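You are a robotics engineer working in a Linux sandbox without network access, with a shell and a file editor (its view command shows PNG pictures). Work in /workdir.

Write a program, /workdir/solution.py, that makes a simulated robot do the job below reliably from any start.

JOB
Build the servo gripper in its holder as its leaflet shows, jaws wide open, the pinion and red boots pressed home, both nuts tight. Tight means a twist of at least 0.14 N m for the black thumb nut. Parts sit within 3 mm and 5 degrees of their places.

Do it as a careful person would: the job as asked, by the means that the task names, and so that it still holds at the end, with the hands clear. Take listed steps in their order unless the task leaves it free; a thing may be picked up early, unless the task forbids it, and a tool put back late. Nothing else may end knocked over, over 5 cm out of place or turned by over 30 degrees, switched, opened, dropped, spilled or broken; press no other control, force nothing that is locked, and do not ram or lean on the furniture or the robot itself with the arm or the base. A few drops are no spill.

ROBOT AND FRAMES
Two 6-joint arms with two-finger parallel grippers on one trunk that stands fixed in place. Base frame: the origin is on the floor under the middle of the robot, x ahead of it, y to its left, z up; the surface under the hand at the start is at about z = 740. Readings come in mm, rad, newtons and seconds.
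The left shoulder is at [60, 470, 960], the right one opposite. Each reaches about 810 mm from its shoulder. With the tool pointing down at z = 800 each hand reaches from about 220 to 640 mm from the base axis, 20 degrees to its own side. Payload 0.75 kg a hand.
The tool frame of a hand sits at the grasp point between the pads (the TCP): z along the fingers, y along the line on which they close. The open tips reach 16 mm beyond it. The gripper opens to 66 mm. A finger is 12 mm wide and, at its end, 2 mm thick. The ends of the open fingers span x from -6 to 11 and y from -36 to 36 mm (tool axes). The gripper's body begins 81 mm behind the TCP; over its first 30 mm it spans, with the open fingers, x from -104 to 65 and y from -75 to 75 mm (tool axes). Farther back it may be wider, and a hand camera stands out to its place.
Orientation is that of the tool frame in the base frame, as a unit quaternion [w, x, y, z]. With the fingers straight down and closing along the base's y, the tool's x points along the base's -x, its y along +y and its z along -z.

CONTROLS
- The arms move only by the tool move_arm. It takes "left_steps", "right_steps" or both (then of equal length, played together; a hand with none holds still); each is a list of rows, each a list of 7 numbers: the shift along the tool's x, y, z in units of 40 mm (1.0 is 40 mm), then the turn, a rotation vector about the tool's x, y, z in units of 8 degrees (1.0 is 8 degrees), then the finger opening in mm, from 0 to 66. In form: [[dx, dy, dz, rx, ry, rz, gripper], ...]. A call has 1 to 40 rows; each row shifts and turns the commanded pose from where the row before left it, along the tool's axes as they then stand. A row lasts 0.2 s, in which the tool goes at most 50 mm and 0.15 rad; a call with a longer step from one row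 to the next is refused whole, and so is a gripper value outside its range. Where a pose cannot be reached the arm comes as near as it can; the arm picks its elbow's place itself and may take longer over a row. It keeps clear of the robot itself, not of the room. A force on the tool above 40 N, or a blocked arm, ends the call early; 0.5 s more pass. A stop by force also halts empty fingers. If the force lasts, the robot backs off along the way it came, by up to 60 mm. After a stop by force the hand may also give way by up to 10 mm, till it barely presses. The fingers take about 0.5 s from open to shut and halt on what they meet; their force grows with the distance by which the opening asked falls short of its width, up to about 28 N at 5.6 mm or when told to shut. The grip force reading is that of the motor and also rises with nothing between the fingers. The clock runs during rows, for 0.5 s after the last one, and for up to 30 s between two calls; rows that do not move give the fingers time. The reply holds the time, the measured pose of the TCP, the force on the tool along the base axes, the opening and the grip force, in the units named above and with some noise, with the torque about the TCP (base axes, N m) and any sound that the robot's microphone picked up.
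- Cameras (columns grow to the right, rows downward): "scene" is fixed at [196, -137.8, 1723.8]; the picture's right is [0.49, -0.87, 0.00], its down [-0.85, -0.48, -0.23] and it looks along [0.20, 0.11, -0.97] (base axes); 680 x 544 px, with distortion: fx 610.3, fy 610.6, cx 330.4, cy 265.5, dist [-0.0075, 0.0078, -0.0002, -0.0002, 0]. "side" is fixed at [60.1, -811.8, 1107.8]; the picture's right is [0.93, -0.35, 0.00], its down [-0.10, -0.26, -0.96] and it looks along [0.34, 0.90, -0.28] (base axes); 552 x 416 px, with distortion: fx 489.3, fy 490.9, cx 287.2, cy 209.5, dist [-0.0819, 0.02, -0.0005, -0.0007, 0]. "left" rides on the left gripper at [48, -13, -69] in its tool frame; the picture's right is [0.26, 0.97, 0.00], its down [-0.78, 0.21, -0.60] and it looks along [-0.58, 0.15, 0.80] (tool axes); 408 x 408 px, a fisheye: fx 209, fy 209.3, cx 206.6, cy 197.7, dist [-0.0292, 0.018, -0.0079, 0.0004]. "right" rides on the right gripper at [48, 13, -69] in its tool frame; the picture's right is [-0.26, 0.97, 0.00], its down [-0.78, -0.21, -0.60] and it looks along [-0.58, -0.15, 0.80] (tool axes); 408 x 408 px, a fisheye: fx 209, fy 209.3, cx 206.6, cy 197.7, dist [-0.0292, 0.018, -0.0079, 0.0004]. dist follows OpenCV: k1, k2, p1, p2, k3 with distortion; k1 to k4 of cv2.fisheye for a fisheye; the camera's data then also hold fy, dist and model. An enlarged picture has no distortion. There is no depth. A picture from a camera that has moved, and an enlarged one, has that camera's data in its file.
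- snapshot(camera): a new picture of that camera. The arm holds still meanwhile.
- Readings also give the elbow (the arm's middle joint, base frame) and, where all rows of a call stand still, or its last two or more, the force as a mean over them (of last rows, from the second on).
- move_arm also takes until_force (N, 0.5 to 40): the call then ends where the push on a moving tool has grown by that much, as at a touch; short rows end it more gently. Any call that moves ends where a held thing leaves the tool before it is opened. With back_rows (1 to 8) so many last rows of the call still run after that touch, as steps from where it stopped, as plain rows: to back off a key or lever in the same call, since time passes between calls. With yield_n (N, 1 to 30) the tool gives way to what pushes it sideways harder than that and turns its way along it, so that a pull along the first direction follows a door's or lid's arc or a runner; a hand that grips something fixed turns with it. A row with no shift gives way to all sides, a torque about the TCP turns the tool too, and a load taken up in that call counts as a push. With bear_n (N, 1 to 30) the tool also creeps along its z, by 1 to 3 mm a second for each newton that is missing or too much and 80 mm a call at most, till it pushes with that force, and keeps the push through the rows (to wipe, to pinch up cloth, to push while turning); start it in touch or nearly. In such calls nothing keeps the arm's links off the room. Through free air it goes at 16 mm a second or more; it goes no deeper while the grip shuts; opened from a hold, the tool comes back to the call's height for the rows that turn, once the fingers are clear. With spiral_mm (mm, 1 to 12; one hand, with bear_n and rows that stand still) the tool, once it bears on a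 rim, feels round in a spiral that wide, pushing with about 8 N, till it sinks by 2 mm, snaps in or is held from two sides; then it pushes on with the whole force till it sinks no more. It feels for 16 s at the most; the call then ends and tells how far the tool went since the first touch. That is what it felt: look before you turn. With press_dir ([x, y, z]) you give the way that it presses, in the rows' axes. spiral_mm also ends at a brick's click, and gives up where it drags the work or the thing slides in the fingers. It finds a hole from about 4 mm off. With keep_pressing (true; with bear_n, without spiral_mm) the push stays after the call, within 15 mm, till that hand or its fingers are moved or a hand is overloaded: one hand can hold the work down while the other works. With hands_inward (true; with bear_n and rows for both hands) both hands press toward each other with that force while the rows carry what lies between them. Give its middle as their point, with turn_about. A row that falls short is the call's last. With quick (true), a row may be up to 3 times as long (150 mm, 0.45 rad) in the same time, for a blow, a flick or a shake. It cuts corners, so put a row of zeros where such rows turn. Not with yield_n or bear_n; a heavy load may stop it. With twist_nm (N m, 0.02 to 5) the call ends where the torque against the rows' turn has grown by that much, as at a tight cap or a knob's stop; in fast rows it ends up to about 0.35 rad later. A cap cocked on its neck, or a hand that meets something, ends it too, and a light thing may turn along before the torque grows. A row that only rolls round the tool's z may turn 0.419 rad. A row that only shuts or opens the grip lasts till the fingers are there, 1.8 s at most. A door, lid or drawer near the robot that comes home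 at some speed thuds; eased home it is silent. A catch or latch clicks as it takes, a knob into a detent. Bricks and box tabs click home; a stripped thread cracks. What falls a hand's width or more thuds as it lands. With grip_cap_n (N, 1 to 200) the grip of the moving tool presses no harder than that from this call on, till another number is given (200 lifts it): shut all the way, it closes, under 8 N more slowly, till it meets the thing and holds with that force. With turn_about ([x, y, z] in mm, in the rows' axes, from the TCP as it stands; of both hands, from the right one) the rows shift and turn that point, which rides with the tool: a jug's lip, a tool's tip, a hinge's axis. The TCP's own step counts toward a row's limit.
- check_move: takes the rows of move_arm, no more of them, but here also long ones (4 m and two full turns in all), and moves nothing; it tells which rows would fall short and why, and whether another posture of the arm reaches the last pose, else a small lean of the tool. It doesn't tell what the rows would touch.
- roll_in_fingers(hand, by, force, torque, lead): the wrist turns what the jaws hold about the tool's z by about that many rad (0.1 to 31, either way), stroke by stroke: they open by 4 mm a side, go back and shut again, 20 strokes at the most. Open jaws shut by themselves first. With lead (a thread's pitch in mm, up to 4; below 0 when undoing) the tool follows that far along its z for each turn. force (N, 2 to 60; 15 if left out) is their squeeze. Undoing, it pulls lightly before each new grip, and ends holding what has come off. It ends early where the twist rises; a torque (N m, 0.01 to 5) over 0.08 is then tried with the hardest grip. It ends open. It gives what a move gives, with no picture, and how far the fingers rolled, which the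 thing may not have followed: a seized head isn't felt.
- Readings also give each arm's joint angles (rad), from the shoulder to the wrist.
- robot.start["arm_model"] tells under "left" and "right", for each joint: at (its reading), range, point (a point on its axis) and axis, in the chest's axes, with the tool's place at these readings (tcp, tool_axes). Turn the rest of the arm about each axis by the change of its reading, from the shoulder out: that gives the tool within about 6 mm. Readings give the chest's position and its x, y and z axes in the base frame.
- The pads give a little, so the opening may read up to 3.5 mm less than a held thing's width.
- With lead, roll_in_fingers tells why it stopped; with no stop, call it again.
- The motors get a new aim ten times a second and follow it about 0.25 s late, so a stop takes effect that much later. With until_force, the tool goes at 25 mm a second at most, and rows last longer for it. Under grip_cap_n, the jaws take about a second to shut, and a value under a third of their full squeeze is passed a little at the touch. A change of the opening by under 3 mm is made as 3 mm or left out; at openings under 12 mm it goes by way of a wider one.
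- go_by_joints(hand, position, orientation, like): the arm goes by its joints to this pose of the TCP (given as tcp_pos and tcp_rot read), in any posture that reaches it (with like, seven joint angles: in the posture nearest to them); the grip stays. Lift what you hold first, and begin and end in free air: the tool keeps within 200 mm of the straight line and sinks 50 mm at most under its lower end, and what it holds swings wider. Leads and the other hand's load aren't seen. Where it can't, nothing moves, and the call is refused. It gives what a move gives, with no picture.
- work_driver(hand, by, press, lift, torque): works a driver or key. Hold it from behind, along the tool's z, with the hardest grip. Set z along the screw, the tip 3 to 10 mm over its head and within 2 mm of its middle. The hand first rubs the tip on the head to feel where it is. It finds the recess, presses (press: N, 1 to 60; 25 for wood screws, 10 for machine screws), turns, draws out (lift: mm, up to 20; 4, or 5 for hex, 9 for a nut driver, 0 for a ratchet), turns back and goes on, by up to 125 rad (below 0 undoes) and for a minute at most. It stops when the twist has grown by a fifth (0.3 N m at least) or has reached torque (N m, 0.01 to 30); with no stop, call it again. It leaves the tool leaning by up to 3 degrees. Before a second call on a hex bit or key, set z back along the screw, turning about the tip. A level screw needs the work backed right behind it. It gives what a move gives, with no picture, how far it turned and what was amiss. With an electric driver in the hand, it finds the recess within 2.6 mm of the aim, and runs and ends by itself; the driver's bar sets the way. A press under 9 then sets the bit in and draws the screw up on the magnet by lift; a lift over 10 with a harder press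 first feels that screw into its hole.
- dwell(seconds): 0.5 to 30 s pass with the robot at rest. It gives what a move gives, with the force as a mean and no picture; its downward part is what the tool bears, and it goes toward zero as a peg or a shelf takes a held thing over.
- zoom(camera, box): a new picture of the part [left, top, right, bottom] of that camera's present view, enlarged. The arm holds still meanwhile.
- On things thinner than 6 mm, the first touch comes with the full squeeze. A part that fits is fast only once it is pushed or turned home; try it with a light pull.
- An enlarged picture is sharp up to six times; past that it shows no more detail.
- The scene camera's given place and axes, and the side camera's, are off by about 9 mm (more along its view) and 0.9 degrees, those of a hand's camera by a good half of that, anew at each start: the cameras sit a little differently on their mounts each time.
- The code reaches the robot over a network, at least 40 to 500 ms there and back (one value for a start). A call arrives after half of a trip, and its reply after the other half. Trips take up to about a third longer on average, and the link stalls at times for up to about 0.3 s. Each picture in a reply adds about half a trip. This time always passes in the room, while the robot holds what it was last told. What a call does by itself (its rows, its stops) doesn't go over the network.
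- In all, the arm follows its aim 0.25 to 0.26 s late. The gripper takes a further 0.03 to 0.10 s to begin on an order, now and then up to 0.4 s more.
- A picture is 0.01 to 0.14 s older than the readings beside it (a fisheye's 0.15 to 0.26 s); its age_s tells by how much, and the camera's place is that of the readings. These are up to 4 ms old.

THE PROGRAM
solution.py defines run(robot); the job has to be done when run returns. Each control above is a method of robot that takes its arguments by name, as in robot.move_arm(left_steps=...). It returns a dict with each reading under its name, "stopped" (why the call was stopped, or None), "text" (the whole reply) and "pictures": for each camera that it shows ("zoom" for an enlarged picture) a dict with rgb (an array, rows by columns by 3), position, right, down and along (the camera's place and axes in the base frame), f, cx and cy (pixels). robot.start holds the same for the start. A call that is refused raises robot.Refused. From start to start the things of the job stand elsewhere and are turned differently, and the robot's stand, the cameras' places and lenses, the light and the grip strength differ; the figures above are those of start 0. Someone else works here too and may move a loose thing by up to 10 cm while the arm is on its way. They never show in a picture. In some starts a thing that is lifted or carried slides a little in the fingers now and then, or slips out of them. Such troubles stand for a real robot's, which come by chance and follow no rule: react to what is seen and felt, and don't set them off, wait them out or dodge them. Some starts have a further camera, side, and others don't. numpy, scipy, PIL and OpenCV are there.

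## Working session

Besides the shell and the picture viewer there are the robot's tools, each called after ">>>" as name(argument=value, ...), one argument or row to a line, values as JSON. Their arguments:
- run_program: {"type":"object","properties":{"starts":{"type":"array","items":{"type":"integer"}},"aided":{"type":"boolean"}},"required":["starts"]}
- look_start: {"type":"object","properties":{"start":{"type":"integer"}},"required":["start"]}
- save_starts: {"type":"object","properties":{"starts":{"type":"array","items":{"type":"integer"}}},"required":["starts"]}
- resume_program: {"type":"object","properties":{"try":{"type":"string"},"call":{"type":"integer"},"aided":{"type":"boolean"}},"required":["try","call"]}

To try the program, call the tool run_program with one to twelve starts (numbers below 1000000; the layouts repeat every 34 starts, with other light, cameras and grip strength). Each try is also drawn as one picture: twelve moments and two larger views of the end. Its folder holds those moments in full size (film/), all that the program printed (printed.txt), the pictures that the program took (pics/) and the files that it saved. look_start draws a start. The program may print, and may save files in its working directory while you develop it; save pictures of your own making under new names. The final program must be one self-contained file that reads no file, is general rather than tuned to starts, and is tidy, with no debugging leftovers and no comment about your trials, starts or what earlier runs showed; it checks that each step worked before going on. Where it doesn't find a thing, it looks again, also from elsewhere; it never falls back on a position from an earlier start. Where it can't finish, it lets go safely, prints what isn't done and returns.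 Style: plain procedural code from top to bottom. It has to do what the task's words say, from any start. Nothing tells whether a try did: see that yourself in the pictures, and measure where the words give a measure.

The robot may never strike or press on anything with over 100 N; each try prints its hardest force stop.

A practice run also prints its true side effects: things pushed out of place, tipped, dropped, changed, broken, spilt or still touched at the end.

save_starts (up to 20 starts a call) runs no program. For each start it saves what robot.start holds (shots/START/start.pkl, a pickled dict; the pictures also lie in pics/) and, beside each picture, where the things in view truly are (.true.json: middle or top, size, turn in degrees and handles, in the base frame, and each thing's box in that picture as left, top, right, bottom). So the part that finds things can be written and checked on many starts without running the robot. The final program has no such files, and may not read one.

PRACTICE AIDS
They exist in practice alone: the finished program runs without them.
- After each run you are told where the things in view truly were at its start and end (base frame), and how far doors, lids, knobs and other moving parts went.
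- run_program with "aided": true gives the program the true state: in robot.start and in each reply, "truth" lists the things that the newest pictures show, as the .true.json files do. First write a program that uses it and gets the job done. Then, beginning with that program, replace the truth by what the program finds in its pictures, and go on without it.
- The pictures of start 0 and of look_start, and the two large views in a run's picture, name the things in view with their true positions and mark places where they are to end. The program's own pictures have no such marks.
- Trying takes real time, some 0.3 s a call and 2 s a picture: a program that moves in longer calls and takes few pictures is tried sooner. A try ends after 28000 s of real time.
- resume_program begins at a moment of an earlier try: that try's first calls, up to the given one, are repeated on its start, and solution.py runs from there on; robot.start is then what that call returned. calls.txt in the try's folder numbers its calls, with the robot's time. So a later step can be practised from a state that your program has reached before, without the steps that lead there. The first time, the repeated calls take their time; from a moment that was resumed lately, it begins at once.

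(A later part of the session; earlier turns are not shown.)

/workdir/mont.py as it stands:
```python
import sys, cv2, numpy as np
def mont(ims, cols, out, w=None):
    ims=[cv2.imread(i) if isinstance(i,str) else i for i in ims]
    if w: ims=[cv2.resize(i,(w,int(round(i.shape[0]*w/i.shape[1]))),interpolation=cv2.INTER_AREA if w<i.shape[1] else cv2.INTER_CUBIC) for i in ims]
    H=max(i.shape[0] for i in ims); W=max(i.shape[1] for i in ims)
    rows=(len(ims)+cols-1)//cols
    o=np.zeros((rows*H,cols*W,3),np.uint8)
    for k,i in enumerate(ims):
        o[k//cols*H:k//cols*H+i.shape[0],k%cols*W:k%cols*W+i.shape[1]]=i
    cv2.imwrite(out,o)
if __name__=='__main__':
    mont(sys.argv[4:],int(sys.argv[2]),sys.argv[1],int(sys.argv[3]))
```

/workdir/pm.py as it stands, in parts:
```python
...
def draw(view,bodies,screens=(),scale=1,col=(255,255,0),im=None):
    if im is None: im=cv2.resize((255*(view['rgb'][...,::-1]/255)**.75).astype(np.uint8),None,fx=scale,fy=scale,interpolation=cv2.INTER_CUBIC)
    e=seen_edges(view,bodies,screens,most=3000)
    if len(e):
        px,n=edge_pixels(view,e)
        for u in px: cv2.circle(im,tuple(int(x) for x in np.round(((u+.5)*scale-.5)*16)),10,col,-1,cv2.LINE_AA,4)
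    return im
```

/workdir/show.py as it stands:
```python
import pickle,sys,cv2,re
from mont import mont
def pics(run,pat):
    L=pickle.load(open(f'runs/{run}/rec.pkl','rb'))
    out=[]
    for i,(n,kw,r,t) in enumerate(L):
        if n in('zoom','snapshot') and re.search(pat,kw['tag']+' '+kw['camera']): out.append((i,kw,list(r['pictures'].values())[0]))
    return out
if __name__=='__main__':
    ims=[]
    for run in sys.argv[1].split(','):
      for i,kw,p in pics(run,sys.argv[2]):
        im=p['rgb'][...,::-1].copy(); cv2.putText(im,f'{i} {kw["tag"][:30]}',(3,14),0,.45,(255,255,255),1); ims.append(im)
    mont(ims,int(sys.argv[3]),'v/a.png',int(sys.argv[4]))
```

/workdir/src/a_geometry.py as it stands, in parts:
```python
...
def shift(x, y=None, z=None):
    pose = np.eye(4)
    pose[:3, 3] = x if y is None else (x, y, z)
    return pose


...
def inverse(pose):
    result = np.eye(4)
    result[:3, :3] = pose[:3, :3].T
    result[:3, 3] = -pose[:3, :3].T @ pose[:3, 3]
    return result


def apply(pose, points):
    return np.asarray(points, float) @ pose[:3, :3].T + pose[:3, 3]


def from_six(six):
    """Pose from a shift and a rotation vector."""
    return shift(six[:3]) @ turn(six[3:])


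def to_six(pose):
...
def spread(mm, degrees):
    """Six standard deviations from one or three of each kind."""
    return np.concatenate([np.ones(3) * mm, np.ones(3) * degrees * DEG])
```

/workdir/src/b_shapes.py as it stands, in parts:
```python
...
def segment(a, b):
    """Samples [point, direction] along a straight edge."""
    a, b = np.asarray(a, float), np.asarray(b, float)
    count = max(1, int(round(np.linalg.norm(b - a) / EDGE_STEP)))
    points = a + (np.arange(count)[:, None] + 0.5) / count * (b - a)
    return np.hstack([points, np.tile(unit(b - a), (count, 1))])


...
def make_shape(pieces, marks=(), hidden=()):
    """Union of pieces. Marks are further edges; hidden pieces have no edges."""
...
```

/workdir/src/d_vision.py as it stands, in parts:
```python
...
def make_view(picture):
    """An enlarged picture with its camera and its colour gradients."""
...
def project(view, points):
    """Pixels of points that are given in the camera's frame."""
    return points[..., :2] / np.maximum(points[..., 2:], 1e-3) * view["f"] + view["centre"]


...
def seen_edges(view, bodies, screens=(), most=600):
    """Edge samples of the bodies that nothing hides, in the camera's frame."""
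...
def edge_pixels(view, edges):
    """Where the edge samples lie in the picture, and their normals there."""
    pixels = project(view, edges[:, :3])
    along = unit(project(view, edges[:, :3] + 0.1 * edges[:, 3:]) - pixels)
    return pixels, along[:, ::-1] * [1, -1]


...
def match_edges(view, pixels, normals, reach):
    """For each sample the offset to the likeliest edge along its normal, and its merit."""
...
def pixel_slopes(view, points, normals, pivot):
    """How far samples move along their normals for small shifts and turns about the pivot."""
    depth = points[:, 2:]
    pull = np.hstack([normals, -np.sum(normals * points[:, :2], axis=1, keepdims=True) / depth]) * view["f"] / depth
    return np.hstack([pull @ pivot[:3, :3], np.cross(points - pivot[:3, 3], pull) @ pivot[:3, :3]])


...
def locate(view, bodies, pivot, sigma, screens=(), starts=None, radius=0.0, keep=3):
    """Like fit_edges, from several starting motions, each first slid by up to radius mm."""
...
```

View /workdir/start0/pics/000_scene.png

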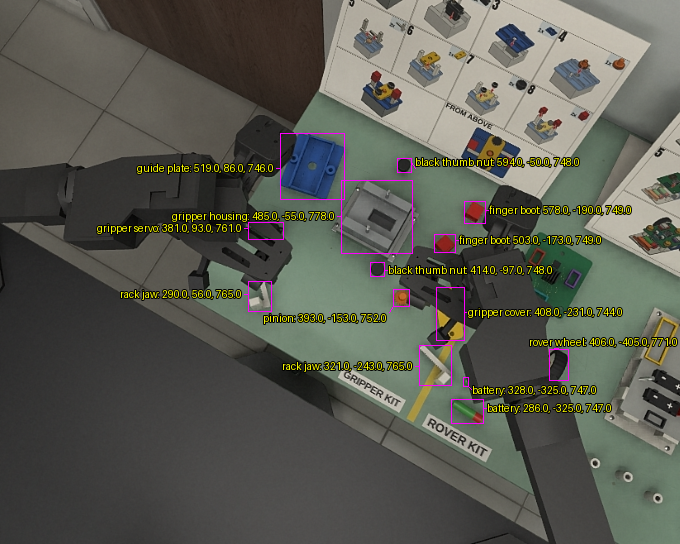

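```bash
cd /workdir && ls v && cat t1.py meas.py && python3 show.py 005_start0 'H (left|right)' 6 300 && cp v/a.png v/h0.png && head -50 runs/005_start0/log.txt; ls runs/005_start0
```

```text
a.png
b.png
c.png
d.png
m_boot.png
m_cover.png
m_housing.png
m_nut.png
m_pinion.png
m_plate.png
m_rack.png
m_servo.png
o1.txt
o2.txt
from rect import *
out=[]
for run in('006_start0','006_start8'):
    i,kw,c=pics(run,'pinion.*scene')[0]
    _,ce,yaw=kw['tag'].split('|'); ce=np.array(eval(ce)); R=Rz(float(yaw)); ce[2]=752
    m=(c['rgb'][...,0].astype(int)-c['rgb'][...,1]>40); y,x=np.nonzero(m); s=(abs(x-340)<130)&(abs(y-272)<130); d=c['along']+c['right']*(x[s].mean()-c['cx'])/c['f']+c['down']*(y[s].mean()-c['cy'])/c['f']
    o=c['position']+d*(752-c['position'][2])/d[2]
    out.append(rect(c,o,R[:,0],R[:,1],15,20))
    i,kw,c=pics(run,'pinion.*side')[0]
    m=(c['rgb'][...,0].astype(int)-c['rgb'][...,1]>30)&(c['rgb'][...,1].astype(int)-c['rgb'][...,2]>20); y,x=np.nonzero(m); s=(abs(x-276)<110)&(abs(y-208)<130); d=c['along']+c['right']*(x[s].mean()-c['cx'])/c['f']+c['down']*(y[s].mean()-c['cy'])/c['f']
    d/=np.linalg.norm(d); o=c['position']+d*np.linalg.norm(ce-c['position']); ex=np.cross(d,[0,0,1]); ex/=np.linalg.norm(ex); print(np.degrees(np.arcsin(d[2])))
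    out.append(rect(c,o,ex,np.array([0,0,1.]),20,15))
i,kw,c=pics('006_start8','guide.*scene')[0]
_,ce,yaw=kw['tag'].split('|'); ce=np.array(eval(ce)); R=Rz(float(yaw)); ce[2]=745
out.append(rect(c,ce,R[:,0],R[:,1],30,10))
i,kw,c=pics('006_start14','guide.*scene')[0]
_,ce,yaw=kw['tag'].split('|'); ce=np.array(eval(ce)); R=Rz(float(yaw)); ce[2]=745
out.append(rect(c,ce,R[:,0],R[:,1],30,10))
mont(out,3,'v/a.png')
import sys,pickle,time
from pm import *
from show import pics
from mont import mont
n=sys.argv[1]; p=dict(P0[n]); fixed=sys.argv[2].split(',')
full=[k for k,v in NAMES.items() if v==n][0]
V=[]
S=build(n,p)
for run in('006_start0','006_start8','006_start14'):
    for i,kw,c in pics(run,full):
        _,ce,yaw=kw['tag'].split('|'); v=make_view(c); T=inverse(v['pose'])@true_pose(n,eval(ce),float(yaw))
        hand=kw['camera'] in('left','right')
        sig=spread(20,4 if hand else 1.)
        if n=='pinion': sig[5]=.2
        if not hand:
            sig[:3]=12
        f=locate(v,[(S,T)],T,sig,radius=28,starts=[T@turn_z(a*DEG)@inverse(T) for a in ((0,4,8,12) if n=='pinion' else (0,))])
        V.append([v,T,f['motion'],sig,f['found'],kw['camera']])
print(np.round([v[4] for v in V],2))
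V=[v for v in V if v[4]>.6*np.max([v[4] for v in V])]
keys=[k for k in p if k not in fixed]
for it in range(6):
    S=build(n,p); Sk=[build(n,dict(p,**{k:p[k]+.05})) for k in keys]
    A=np.eye(len(keys))*.3; b=np.zeros(len(keys))
    for w in V:
        v,T,M,sig=w[:4]; f=fit_edges(v,[(S,T)],T,sig,start=M,reaches=(4,3,2)); w[2]=M=f['motion']; w[4]=f['found']
        e=seen_edges(v,[(S,M@T)],most=3000); px,nm=edge_pixels(v,e); r=[9,7,5,4,3,2.5][it]; off,me=match_edges(v,px,nm,r)
        J=[]
        for s in Sk:
            e2=seen_edges(v,[(s,M@T)],most=3000)
            d=np.linalg.norm(e[:,None,:3]-e2[None,:,:3],axis=2)+5*(1-np.abs(e[:,3:]@e2[:,3:].T)); j=d.argmin(1); dd=e2[j,:3]-e[:,:3]; dd-=np.sum(dd*e[:,3:],1,keepdims=True)*e[:,3:]
            dd[np.linalg.norm(dd,axis=1)>.12]=0
            J.append(np.sum((project(v,e[:,:3]+dd)-px)*nm,1)/.05)
        J=np.array(J).T; G=pixel_slopes(v,e[:,:3],nm,M@T); W=me*np.maximum(1-(off/r)**2,0)**2*.3
        Gi=np.linalg.inv(G.T@(G*W[:,None])+np.diag(sig**-2.)); JG=J.T@(G*W[:,None])
        so=to_six(inverse(T)@M@T)
        A+=J.T@(J*W[:,None])-JG@Gi@JG.T; b+=J.T@(W*off)-JG@Gi@(G.T@(W*off)-so/sig**2)
    d=np.linalg.solve(A,b)*1.3
    for k,x in zip(keys,d): p[k]+=x
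print(n,'found',np.mean([w[4] for w in V]).round(2),', '.join(f'{k}={p[k]:.2f}' for k in p))
S=build(n,p); ims=[]
for cam in('scene','side','left|right'):
    for w in [w for w in V if w[5] in cam][:2]:
        im=draw(w[0],[(S,w[2]@w[1])],scale=2); u=project(w[0],apply(w[2]@w[1],S['corners']))*2
        c=(u.min(0)+u.max(0))/2; h=(u.max(0)-u.min(0)).max()/2+15
        ims.append(cv2.getRectSubPix(im,(int(2*h),int(2*h)),tuple(c)))
mont(ims,3,f'v/m_{n}.png',600)
1 move_arm  1.4 s 2.9 None
2 move_arm  1.1 s 5.5 None
3 snapshot  1.0 s None None
4 zoom housing 0.7 s None None
5 move_arm  2.8 s 12.6 None
6 move_arm  1.1 s 14.6 None
7 zoom H left 0.7 s None None
8 move_arm  0.8 s 17.1 None
9 zoom H left 0.6 s None None
10 move_arm  0.6 s 19.2 None
11 zoom H left 0.9 s None None
12 move_arm  1.7 s 23.9 None
13 zoom H left 0.8 s None None
14 move_arm  1.1 s 26.6 None
15 zoom H left 0.6 s None None
16 move_arm  0.7 s 28.9 None
17 zoom H left 0.6 s None None
18 move_arm  1.0 s 31.2 None
19 zoom H left 0.6 s None None
20 move_arm  0.8 s 33.8 None
21 zoom H left 0.6 s None None
22 move_arm  0.7 s 36.1 None
23 zoom H left 0.8 s None None
24 move_arm  0.8 s 38.6 None
25 zoom H left 0.6 s None None
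26 move_arm  0.7 s 40.9 None
27 zoom H left 1.0 s None None
28 move_arm  1.2 s 43.8 None
29 zoom H left 0.6 s None None
30 move_arm  0.7 s 45.7 None
31 move_arm  1.4 s 49.5 None
32 move_arm  1.9 s 53.6 None
33 move_arm  0.7 s 55.6 None
34 zoom H right 0.9 s None None
35 move_arm  1.0 s 58.7 None
36 zoom H right 0.6 s None None
37 move_arm  0.6 s 60.8 None
38 zoom H right 0.8 s None None
39 move_arm  1.0 s 63.7 None
40 zoom H right 0.6 s None None
41 move_arm  0.8 s 66.2 None
42 zoom H right 0.8 s None None
43 move_arm  0.9 s 68.9 None
44 zoom H right 0.6 s None None
45 move_arm  0.6 s 71.0 None
46 zoom H right 0.5 s None None
47 move_arm  0.9 s 73.3 None
48 zoom H right 0.5 s None None
49 move_arm  0.8 s 76.0 None
50 zoom H right 0.7 s None None
calls.txt
film
film.png
log.txt
pics
printed.txt
rec.pkl
solution.py
```

View /workdir/v/h0.png

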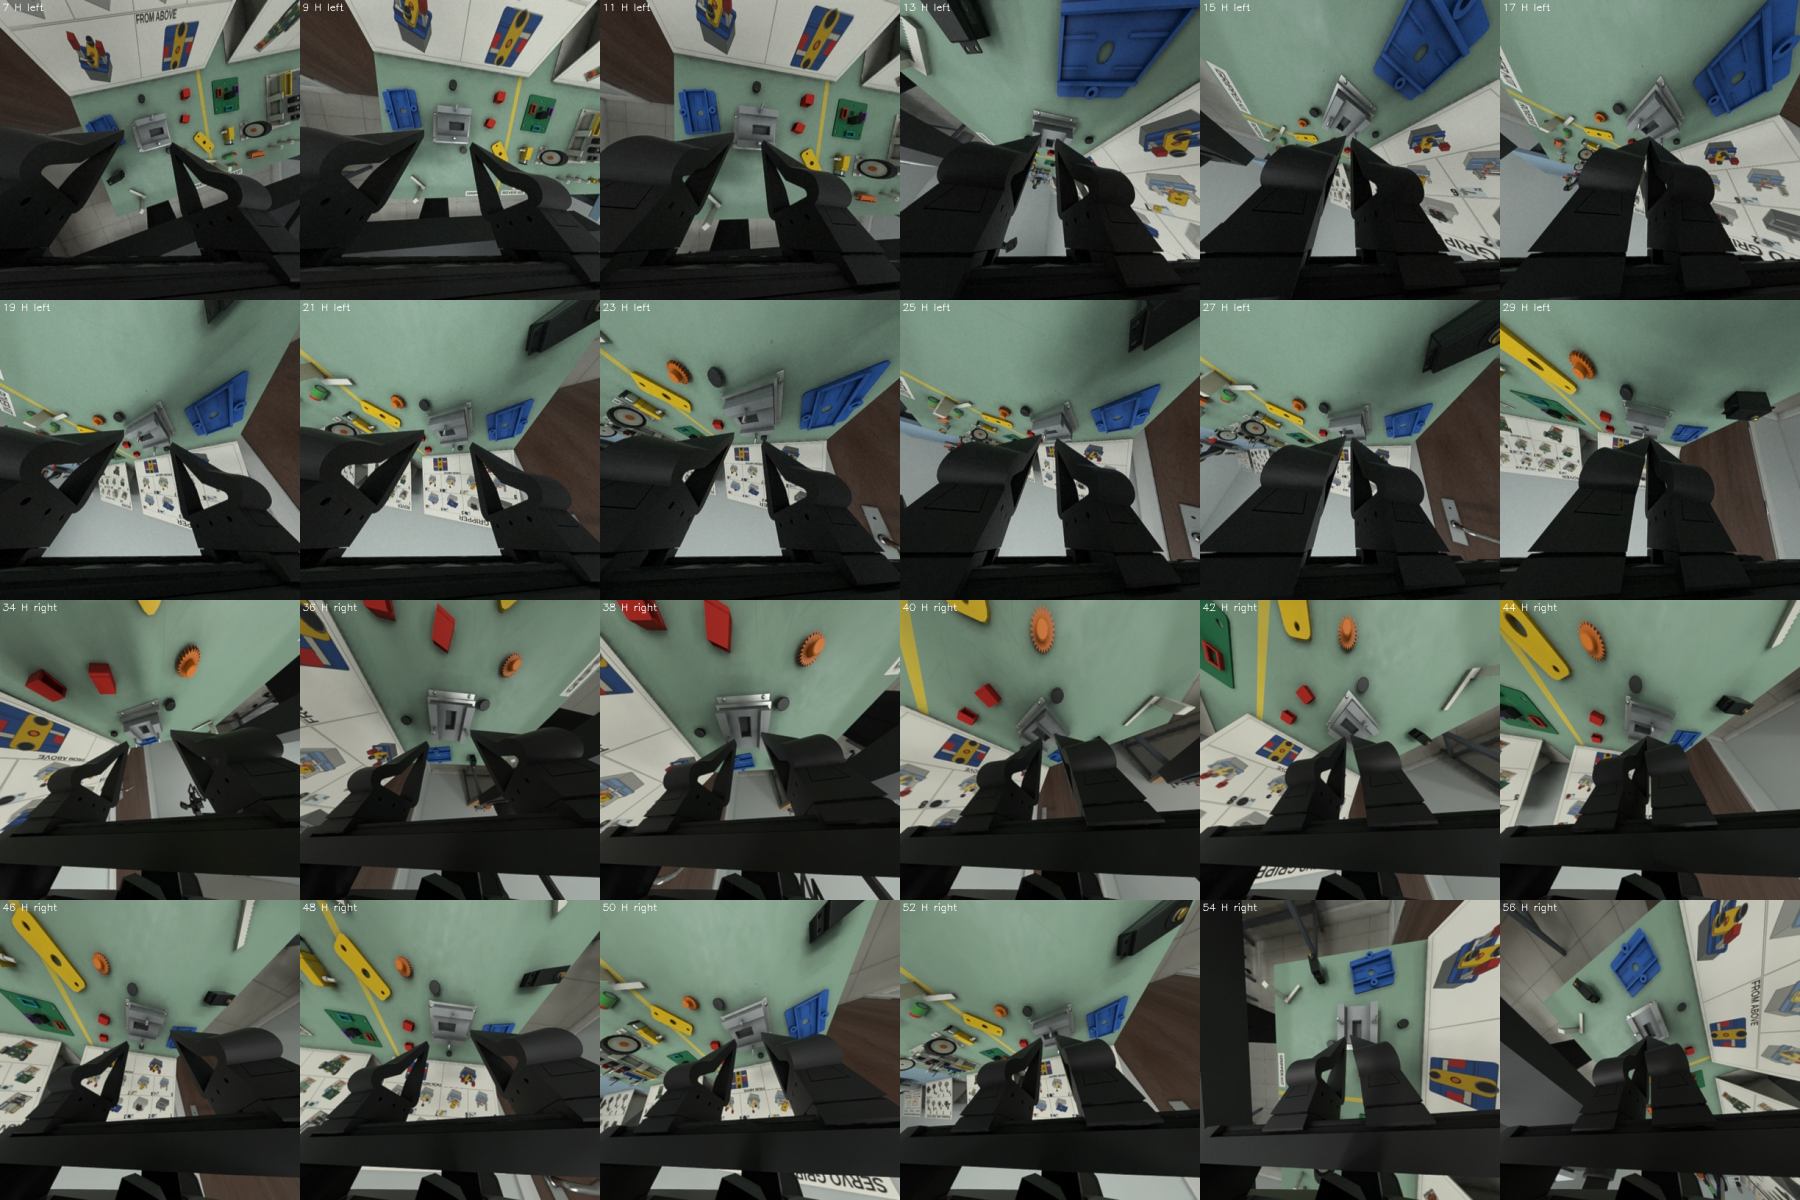

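```bash
cd /workdir && cat runs/005_start0/solution.py; python3 -c "
import pickle
L=pickle.load(open('runs/005_start0/rec.pkl','rb'))
print(L[5][2]['text'])
print([t for t in L[3][2]['truth'] if 'housing' in t['name']])
"
```

```text
import sys; sys.path.insert(0,'/workdir')
from dev0 import *
def run(robot):
    d=Rec(robot)
    try: body(d)
    finally: d.save()
def body(d):
    park={'left':[300,400,1050],'right':[300,-480,1050]}
    for h in SG: d.go(h,park[h],DOWN)
    r=d.call('snapshot',camera='scene')
    T=r['truth']+d.r.start['truth']
    H=np.array([t for t in T if t['name']=='gripper housing'][0]['centre'])
    sc=r['pictures']['scene']
    def box(c,p,rad):
        v=np.array(p)-c['position']; z=v@c['along']; u=np.array([v@c['right'],v@c['down']])/z*c['f']+[c['cx'],c['cy']]; w=rad/z*c['f']
        hh,ww=c['rgb'].shape[:2]
        return [int(max(0,u[0]-w)),int(max(0,u[1]-w)),int(min(ww,u[0]+w)),int(min(hh,u[1]+w))]
    d.call('zoom',tag='housing',camera='scene',box=box(sc,H,90))
    rng=np.random.default_rng(int(H[0]+H[1]))
    for h in SG:
        a0=np.degrees(np.arctan2(*(H-SH[h])[1::-1]))
        c=[]
        while len(c)<12:
            flip=rng.random()<.25
            R=pose(a0+rng.uniform(-65,65),rng.uniform(0,50),flip)
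            view=R@np.array([-.35,-.1*SG[h],.93]); view/=np.linalg.norm(view)
            p=H-view*rng.uniform(140,200)-R@CAM[h]+rng.uniform(-15,15,3)
            if p[2]<845 or (p+R@[62,0,-69])[2]<850 or (p+R@[-102,0,-96])[2]<850 or not d.ok(h,p,R): 
                if rng.random()<.0003: break
                continue
            c.append((flip,ik(SH[h],SG[h],p,R)[5],p,R))
        c.sort(key=lambda x:x[1])
        for i,(f,_,p,R) in enumerate(c):
            if i==0 or abs(_-c[i-1][1])>1.5: 
                if i: d.go(h,c[i-1][2]+[0,0,60]+(SH[h]-H)*.1,c[i-1][3],hold=0)
                d.go(h,p+[0,0,60]+(SH[h]-H)*.1,R,hold=0)
            d.go(h,p,R,g=[66,66,40,20,8,0][i%6],hold=3)
            d.call('zoom',tag='H '+h,camera=h,box=[60,10,350,300])
        if c: d.go(h,p+[0,0,60]+(SH[h]-H)*.1,R,hold=0)
        d.go(h,park[h],DOWN,g=66)
time: 12.6
left_tcp_pos: [414.4, 34.3, 974.0]
left_tcp_rot: [0.06, 0.942, -0.21, 0.254]
left_wrist_force: [-6.2, 9.4, -0.3]
left_torque: [0.17, 0.21, 0.11]
left_opening: 66.0
left_grasp_force: 0.1
left_joint angles: [0.979, 0.429, 0.0, 1.347, -0.325, 0.925, -2.463]
left_elbow: [159.9, 321.0, 1208.1]
right_tcp_pos: [300.5, -479.0, 1048.4]
right_tcp_rot: [-0.001, -0.002, 1.0, 0.004]
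right_wrist_force: [7.7, 0.1, 5.2]
right_torque: [-0.05, 0.22, -0.03]
right_opening: 66.0
right_grasp_force: 0.0
right_joint angles: [-0.045, -0.389, 0.0, 2.0, 0.009, 1.534, -0.051]
right_elbow: [1.0, -467.0, 1259.9]
left joints allow a turn about the tool's z of: [0.524, -5.411]
chest position: [0.1, 0.0, 959.9]
chest axes: [[1.0, 0.0, 0.0], [0.0, 1.0, 0.0], [0.0, 0.0, 1.0]]
[]
```

```bash
cd /workdir && cat > t2.py <<'E'
from show import *
import numpy as np
ims=[]
for run in('006_start0','006_start8'):
  for i,kw,p in pics(run,'open \w+ (66|33|0) '):
    im=(255*(p['rgb'][...,::-1]/255.)**.5).astype(np.uint8); cv2.putText(im,f'{i} {kw["tag"][:30]}',(3,14),0,.45,(255,255,255),1); ims.append(im); print(p['f'],p['cx'],p['cy'])
mont(ims[:9],3,'v/a.png',620)
ims=[]
for i,kw,p in pics('006_start8','^(tip|grip) ')+pics('006_start0','^(tip) '):
    im=(255*(p['rgb'][...,::-1]/255.)**.5).astype(np.uint8); cv2.putText(im,f'{i} {kw["tag"][:30]}',(3,14),0,.45,(255,255,255),1); ims.append(im)
mont(ims[:16],4,'v/b.png',480)
E
python3 t2.py
```

```text
281.2 207.5 187.1
281.2 207.5 187.1
281.2 207.5 187.1
281.2 207.5 187.1
281.2 207.5 187.1
281.2 207.5 187.1
281.2 207.5 187.1
281.2 207.5 187.1
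281.2 207.5 187.1
281.2 207.5 187.1
281.2 207.5 187.1
281.2 207.5 187.1/workdir/t2.py:5: SyntaxWarning: invalid escape sequence '\w'
  for i,kw,p in pics(run,'open \w+ (66|33|0) '):
```

View /workdir/v/a.png

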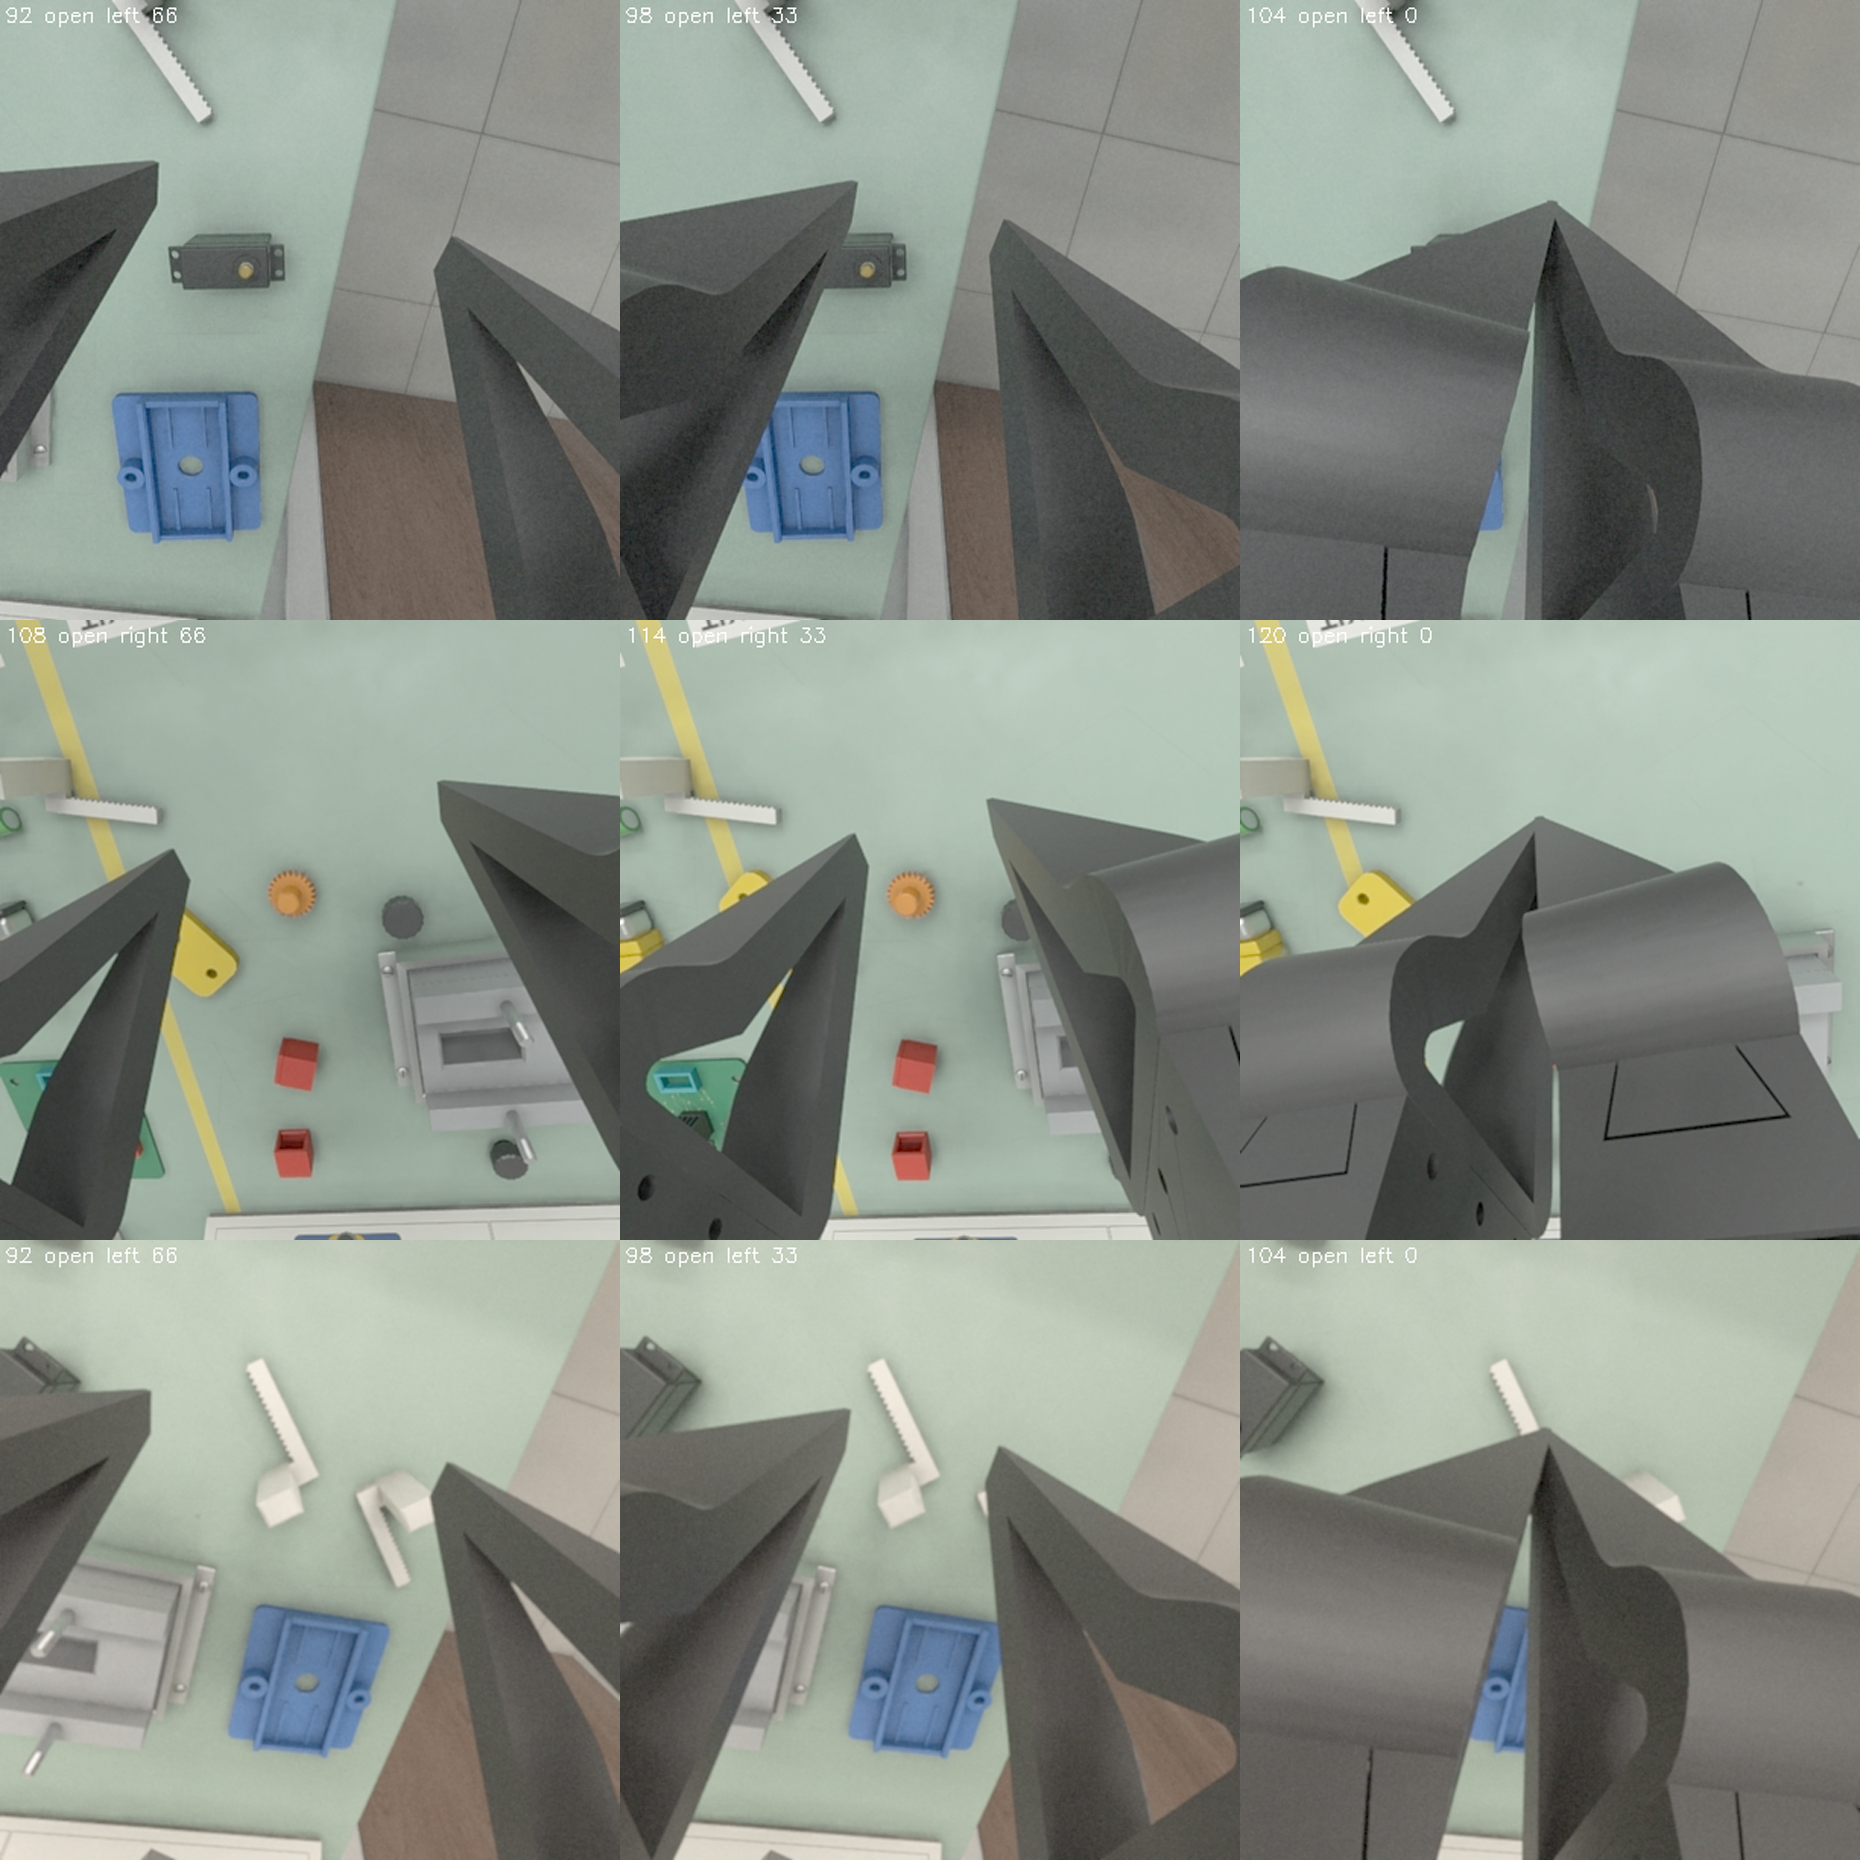

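View /workdir/v/b.png

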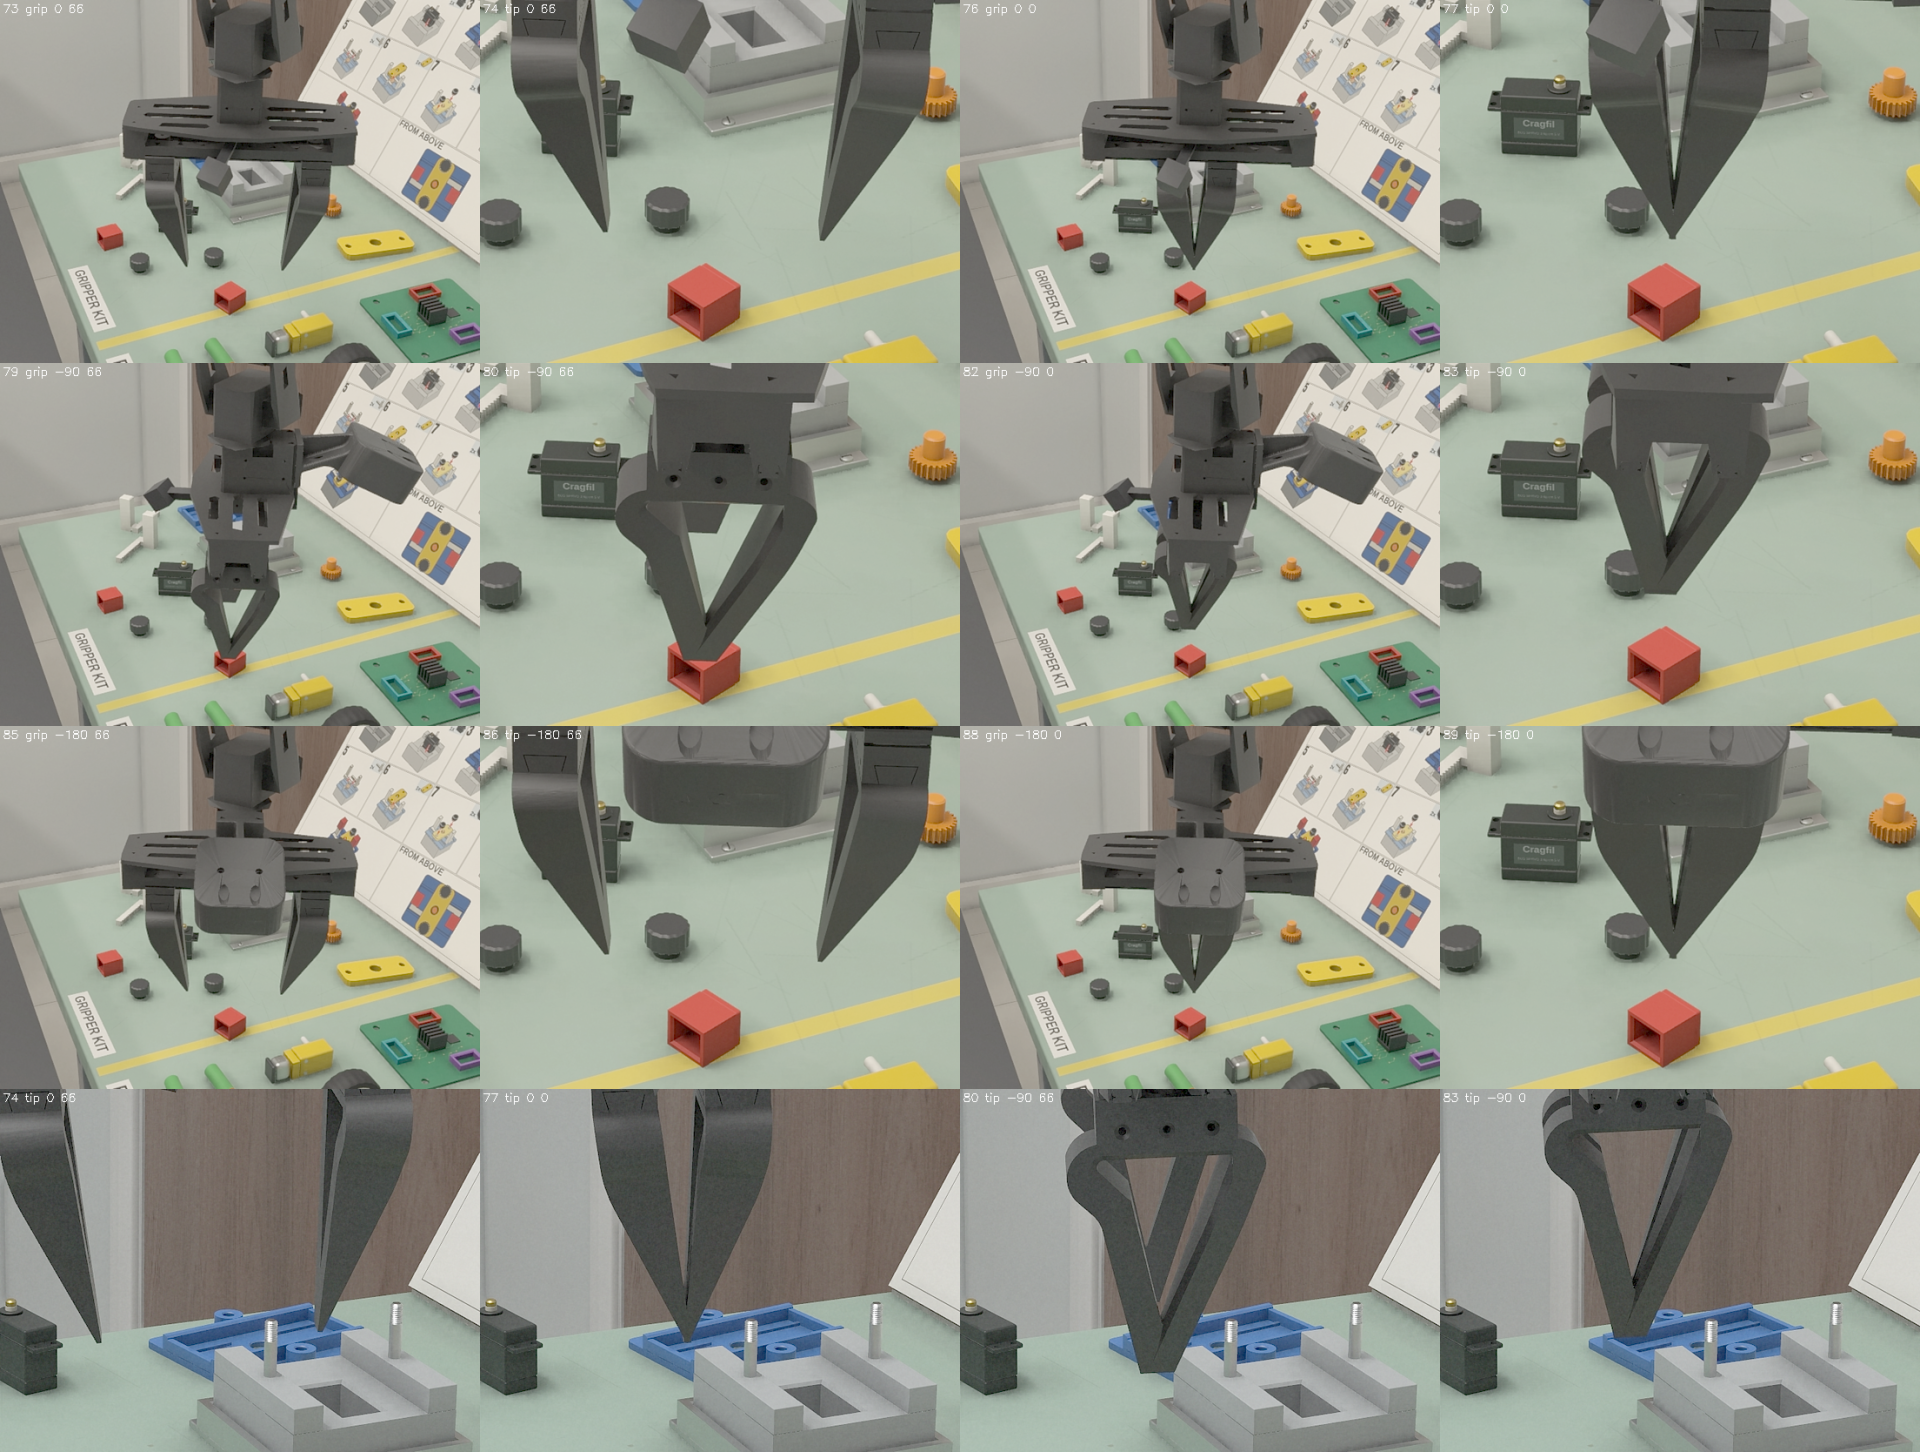

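```bash
cd /workdir && cat > fm.py <<'E'
import pickle,sys
from pm import *
from mont import mont
from scipy.spatial.transform import Rotation as Rot
def tcp_pose(r,h):
    q=r[h+'_tcp_rot']; T=np.eye(4); T[:3,:3]=Rot.from_quat([q[1],q[2],q[3],q[0]]).as_matrix(); T[:3,3]=r[h+'_tcp_pos']; return T
def loft(a,b,ends=(0,1)):
    a,b=np.array(a,float),np.array(b,float)
    e=[segment(p,q) for p,q in zip(a,b)]
    for k in ends:
        r=(a,b)[k]; e+=[segment(p,q) for p,q in zip(r,np.roll(r,-1,0))]
    return {'corners':np.vstack([a,b]),'edges':np.vstack(e)}
F0=dict(x0=-3.,x1=9.3,y0=0.,t=1.3,zt=16.,xa=-18.,xb=18.5,ya=3.3,yo=20.,zb=-22.,bx=20.,bz=-40.,br=9.,by0=5.,by1=25.,yo0=20.)
def finger(p,s):
    g=type('o',(),p)
    a=[[g.x0,s*g.y0,g.zt],[g.x1,s*g.y0,g.zt],[g.x1,s*(g.y0+g.t),g.zt],[g.x0,s*(g.y0+g.t),g.zt]]
    b=[[g.xa,s*g.ya,g.zb],[g.xb,s*g.ya,g.zb],[g.xb,s*g.yo,g.zb],[g.xa,s*g.yo,g.zb]]
    L=loft(a,b,(0,))
    an=np.radians([-90,-60,-30,0,30,60,80])
    c=[[g.bx+g.br*np.cos(t),s*y,g.bz+g.br*np.sin(t)] for t in an for y in(g.by0,g.by1)]+[[x,s*y,z] for x,z in((-28,-44),(-24,-81),(22,-81),(g.xa,g.zb),(g.xb,g.zb)) for y in(g.by0,g.by1)]
    return make_shape([L],hidden=[{'corners':np.array(c)}])
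def load(run,pat='open'):
    L=pickle.load(open(f'runs/{run}/rec.pkl','rb')); out=[]; last=None
    for n,kw,r,t in L:
        if 'time' in r: last=r
        if n=='zoom' and kw['tag'].startswith(pat) and kw['camera'] in('left','right'):
            h=kw['camera']; v=make_view(r['pictures']['zoom']); out.append((h,v,tcp_pose(last,h),last[h+'_opening'],last))
    return out
if __name__=='__main__':
    p=dict(F0); sets=[]
    for run in('006_start0','006_start8','006_start14'):
        D=load(run)
        for h in('left','right'):
            d=[x for x in D if x[0]==h]
            C=inverse(d[0][1]['pose'])@d[0][2]
            print(run,h,[x[3] for x in d],inverse(C)[:3,3].round(1))
            sets.append(dict(h=h,d=d,C=C,M=np.eye(4)))
    sig=spread(4,.5)
    def bodies(Fs,T,o): return [(Fs[0],T@shift(0,-o/2,0)),(Fs[1],T@shift(0,o/2,0))]
    Fs=[finger(p,-1),finger(p,1)]
    for s in sets:
        h,v,T,o,_=s['d'][1]
        f=locate(v,bodies(Fs,s['C'],o),s['C'],sig,radius=10); s['M']=f['motion']; print(f['found'],to_six(inverse(s['C'])@s['M']@s['C']).round(3))
    keys=['x0','y0','t','xa','xb','ya','yo']
    for it,r in enumerate([20,15,12,9,7,5,4,3,2,2,2]):
        Fs=[finger(p,-1),finger(p,1)]; Fk=[[finger(dict(p,**{k:p[k]+.02}),s) for s in(-1,1)] for k in keys]
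        n=len(keys); A=np.zeros((n+6*len(sets),)*2); b=np.zeros(len(A)); A[:n,:n]+=np.eye(n)*.1; fo=[]
        for i,s in enumerate(sets):
            idx=np.r_[0:n,n+6*i:n+6*i+6]; T=s['M']@s['C']
            A[idx[n:],idx[n:]]+=sig**-2; b[idx[n:]]-=to_six(inverse(s['C'])@T)/sig**2
            for h,v,_,o,_ in s['d']:
                e=seen_edges(v,bodies(Fs,T,o),most=3000); px,nm=edge_pixels(v,e); off,me=match_edges(v,px,nm,r); J=[]
                for F in Fk:
                    e2=np.vstack([np.hstack([apply(P,S['edges'][:,:3]),S['edges'][:,3:]@P[:3,:3].T]) for S,P in bodies(F,T,o)])
                    d=np.linalg.norm(e[:,None,:3]-e2[None,:,:3],axis=2)+5*(1-np.abs(e[:,3:]@e2[:,3:].T)); j=d.argmin(1); dd=e2[j,:3]-e[:,:3]; dd-=np.sum(dd*e[:,3:],1,keepdims=True)*e[:,3:]
                    dd[np.linalg.norm(dd,axis=1)>.05]=0
                    J.append(np.sum((project(v,e[:,:3]+dd)-px)*nm,1)/.02)
                G=np.hstack([np.array(J).T,pixel_slopes(v,e[:,:3],nm,T)]); W=me*np.maximum(1-(off/r)**2,0)**2*.2
                A[np.ix_(idx,idx)]+=G.T@(G*W[:,None]); b[idx]+=G.T@(W*off); fo.append(np.mean(me*np.exp(-(off/1.3)**2)))
        x=np.linalg.solve(A,b)
        for k,dx in zip(keys,x): p[k]+=dx
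        for i,s in enumerate(sets): s['M']=s['M']@s['C']@from_six(x[n+6*i:n+6*i+6])@inverse(s['C'])
        print(it,np.mean(fo).round(2),', '.join(f'{k}={p[k]:.2f}' for k in keys))
    for s in sets:
        x=to_six(inverse(s['C'])@s['M']@s['C']); print(s['h'],x[:3].round(2),(x[3:]/DEG).round(2),'cam at',inverse(s['M']@s['C'])[:3,3].round(1))
    ims=[draw(s['d'][k][1],bodies(Fs,s['M']@s['C'],s['d'][k][3]),scale=1.5) for s in sets[:2] for k in(0,3,5)]
    mont(ims,3,'v/a.png')
E
export OMP_NUM_THREADS=1 OPENBLAS_NUM_THREADS=1; time python3 fm.py
```

```text
006_start0 left [66.0, 55.1, 43.9, 33.0, 22.1, 10.9, 0.0] [ 47.1 -12.7 -69.7]
006_start0 right [65.8, 54.9, 43.7, 32.8, 21.8, 10.9, 0.0] [ 48.7  13.  -69.1]
006_start8 left [66.0, 55.0, 44.0, 33.0, 22.0, 11.0, 0.0] [ 47.9 -13.5 -69.7]
006_start8 right [66.0, 55.0, 44.0, 33.0, 22.0, 11.0, 0.0] [ 47.7  13.6 -69.4]
006_start14 left [65.9, 55.1, 43.9, 33.1, 22.0, 11.2, 0.0] [ 43.9 -12.  -65.8]
006_start14 right [65.9, 54.7, 43.9, 32.8, 22.0, 10.8, 0.0] [ 48.5  12.5 -69.3]
0.41681728943439583 [-1.078 -2.361  0.053  0.021  0.007 -0.015]
0.43633928789694015 [ 0.061 -1.939 -0.142 -0.007  0.007 -0.005]
0.3722311568769208 [ 2.295e+00 -5.224e+00 -5.773e+00  1.100e-02  2.000e-02  5.000e-03]
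0.3897901694488556 [-9.480e-01  5.640e-01 -4.075e+00 -1.000e-03  1.200e-02 -8.000e-03]
0.20149836742623592 [-5.435e+00 -1.272e+00 -5.201e+00  1.200e-02 -9.000e-03 -5.000e-03]
0.424246696600504 [ 1.720e-01 -3.675e+00 -2.302e+00  1.000e-03  7.000e-03 -4.000e-03]
0 0.24 x0=-1.53, y0=-0.03, t=-0.56, xa=-13.50, xb=17.05, ya=3.08, yo=17.59
1 0.39 x0=-1.42, y0=-0.36, t=-0.02, xa=-13.25, xb=16.91, ya=2.99, yo=17.99
2 0.48 x0=-1.76, y0=-0.03, t=-0.30, xa=-13.48, xb=16.38, ya=3.02, yo=18.56
3 0.53 x0=-1.41, y0=-0.11, t=-0.12, xa=-13.45, xb=16.40, ya=3.09, yo=18.48
4 0.57 x0=-1.21, y0=-0.11, t=-0.03, xa=-13.22, xb=16.55, ya=3.09, yo=18.27
5 0.59 x0=-1.12, y0=-0.14, t=0.05, xa=-13.17, xb=16.60, ya=3.15, yo=18.18
6 0.62 x0=-1.06, y0=-0.13, t=0.05, xa=-13.40, xb=16.56, ya=3.25, yo=18.38
7 0.63 x0=-1.01, y0=-0.09, t=0.06, xa=-13.89, xb=16.42, ya=3.48, yo=18.79
8 0.63 x0=-0.97, y0=-0.08, t=0.07, xa=-14.23, xb=16.33, ya=3.63, yo=19.21
9 0.64 x0=-0.93, y0=-0.08, t=0.08, xa=-14.34, xb=16.30, ya=3.67, yo=19.32
10 0.64 x0=-0.91, y0=-0.08, t=0.08, xa=-14.38, xb=16.30, ya=3.69, yo=19.35
left [-1.6  -3.23  0.36] [-0.52  0.02  0.24] cam at [ 48.7  -9.1 -70.2]
right [-1.81 -2.3   9.94] [ 0.49 -0.02  0.01] cam at [ 50.5  14.6 -79.2]
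left [ 1.14 -5.53  1.34] [ 0.01 -0.03 -0.42] cam at [ 46.8  -7.7 -71.1]
right [-2.39  0.28  4.49] [ 0.31 -0.05 -0.11] cam at [ 50.  13. -74.]
left [-12.37   2.88  12.59] [-0.04  0.08 -0.12] cam at [ 56.4 -14.7 -78.3]
right [-1.59 -4.1   6.9 ] [ 0.45 -0.56  0.1 ] cam at [ 49.3  15.9 -76.8]
real	0m6.777s
user	0m6.431s
sys	0m0.247s
```

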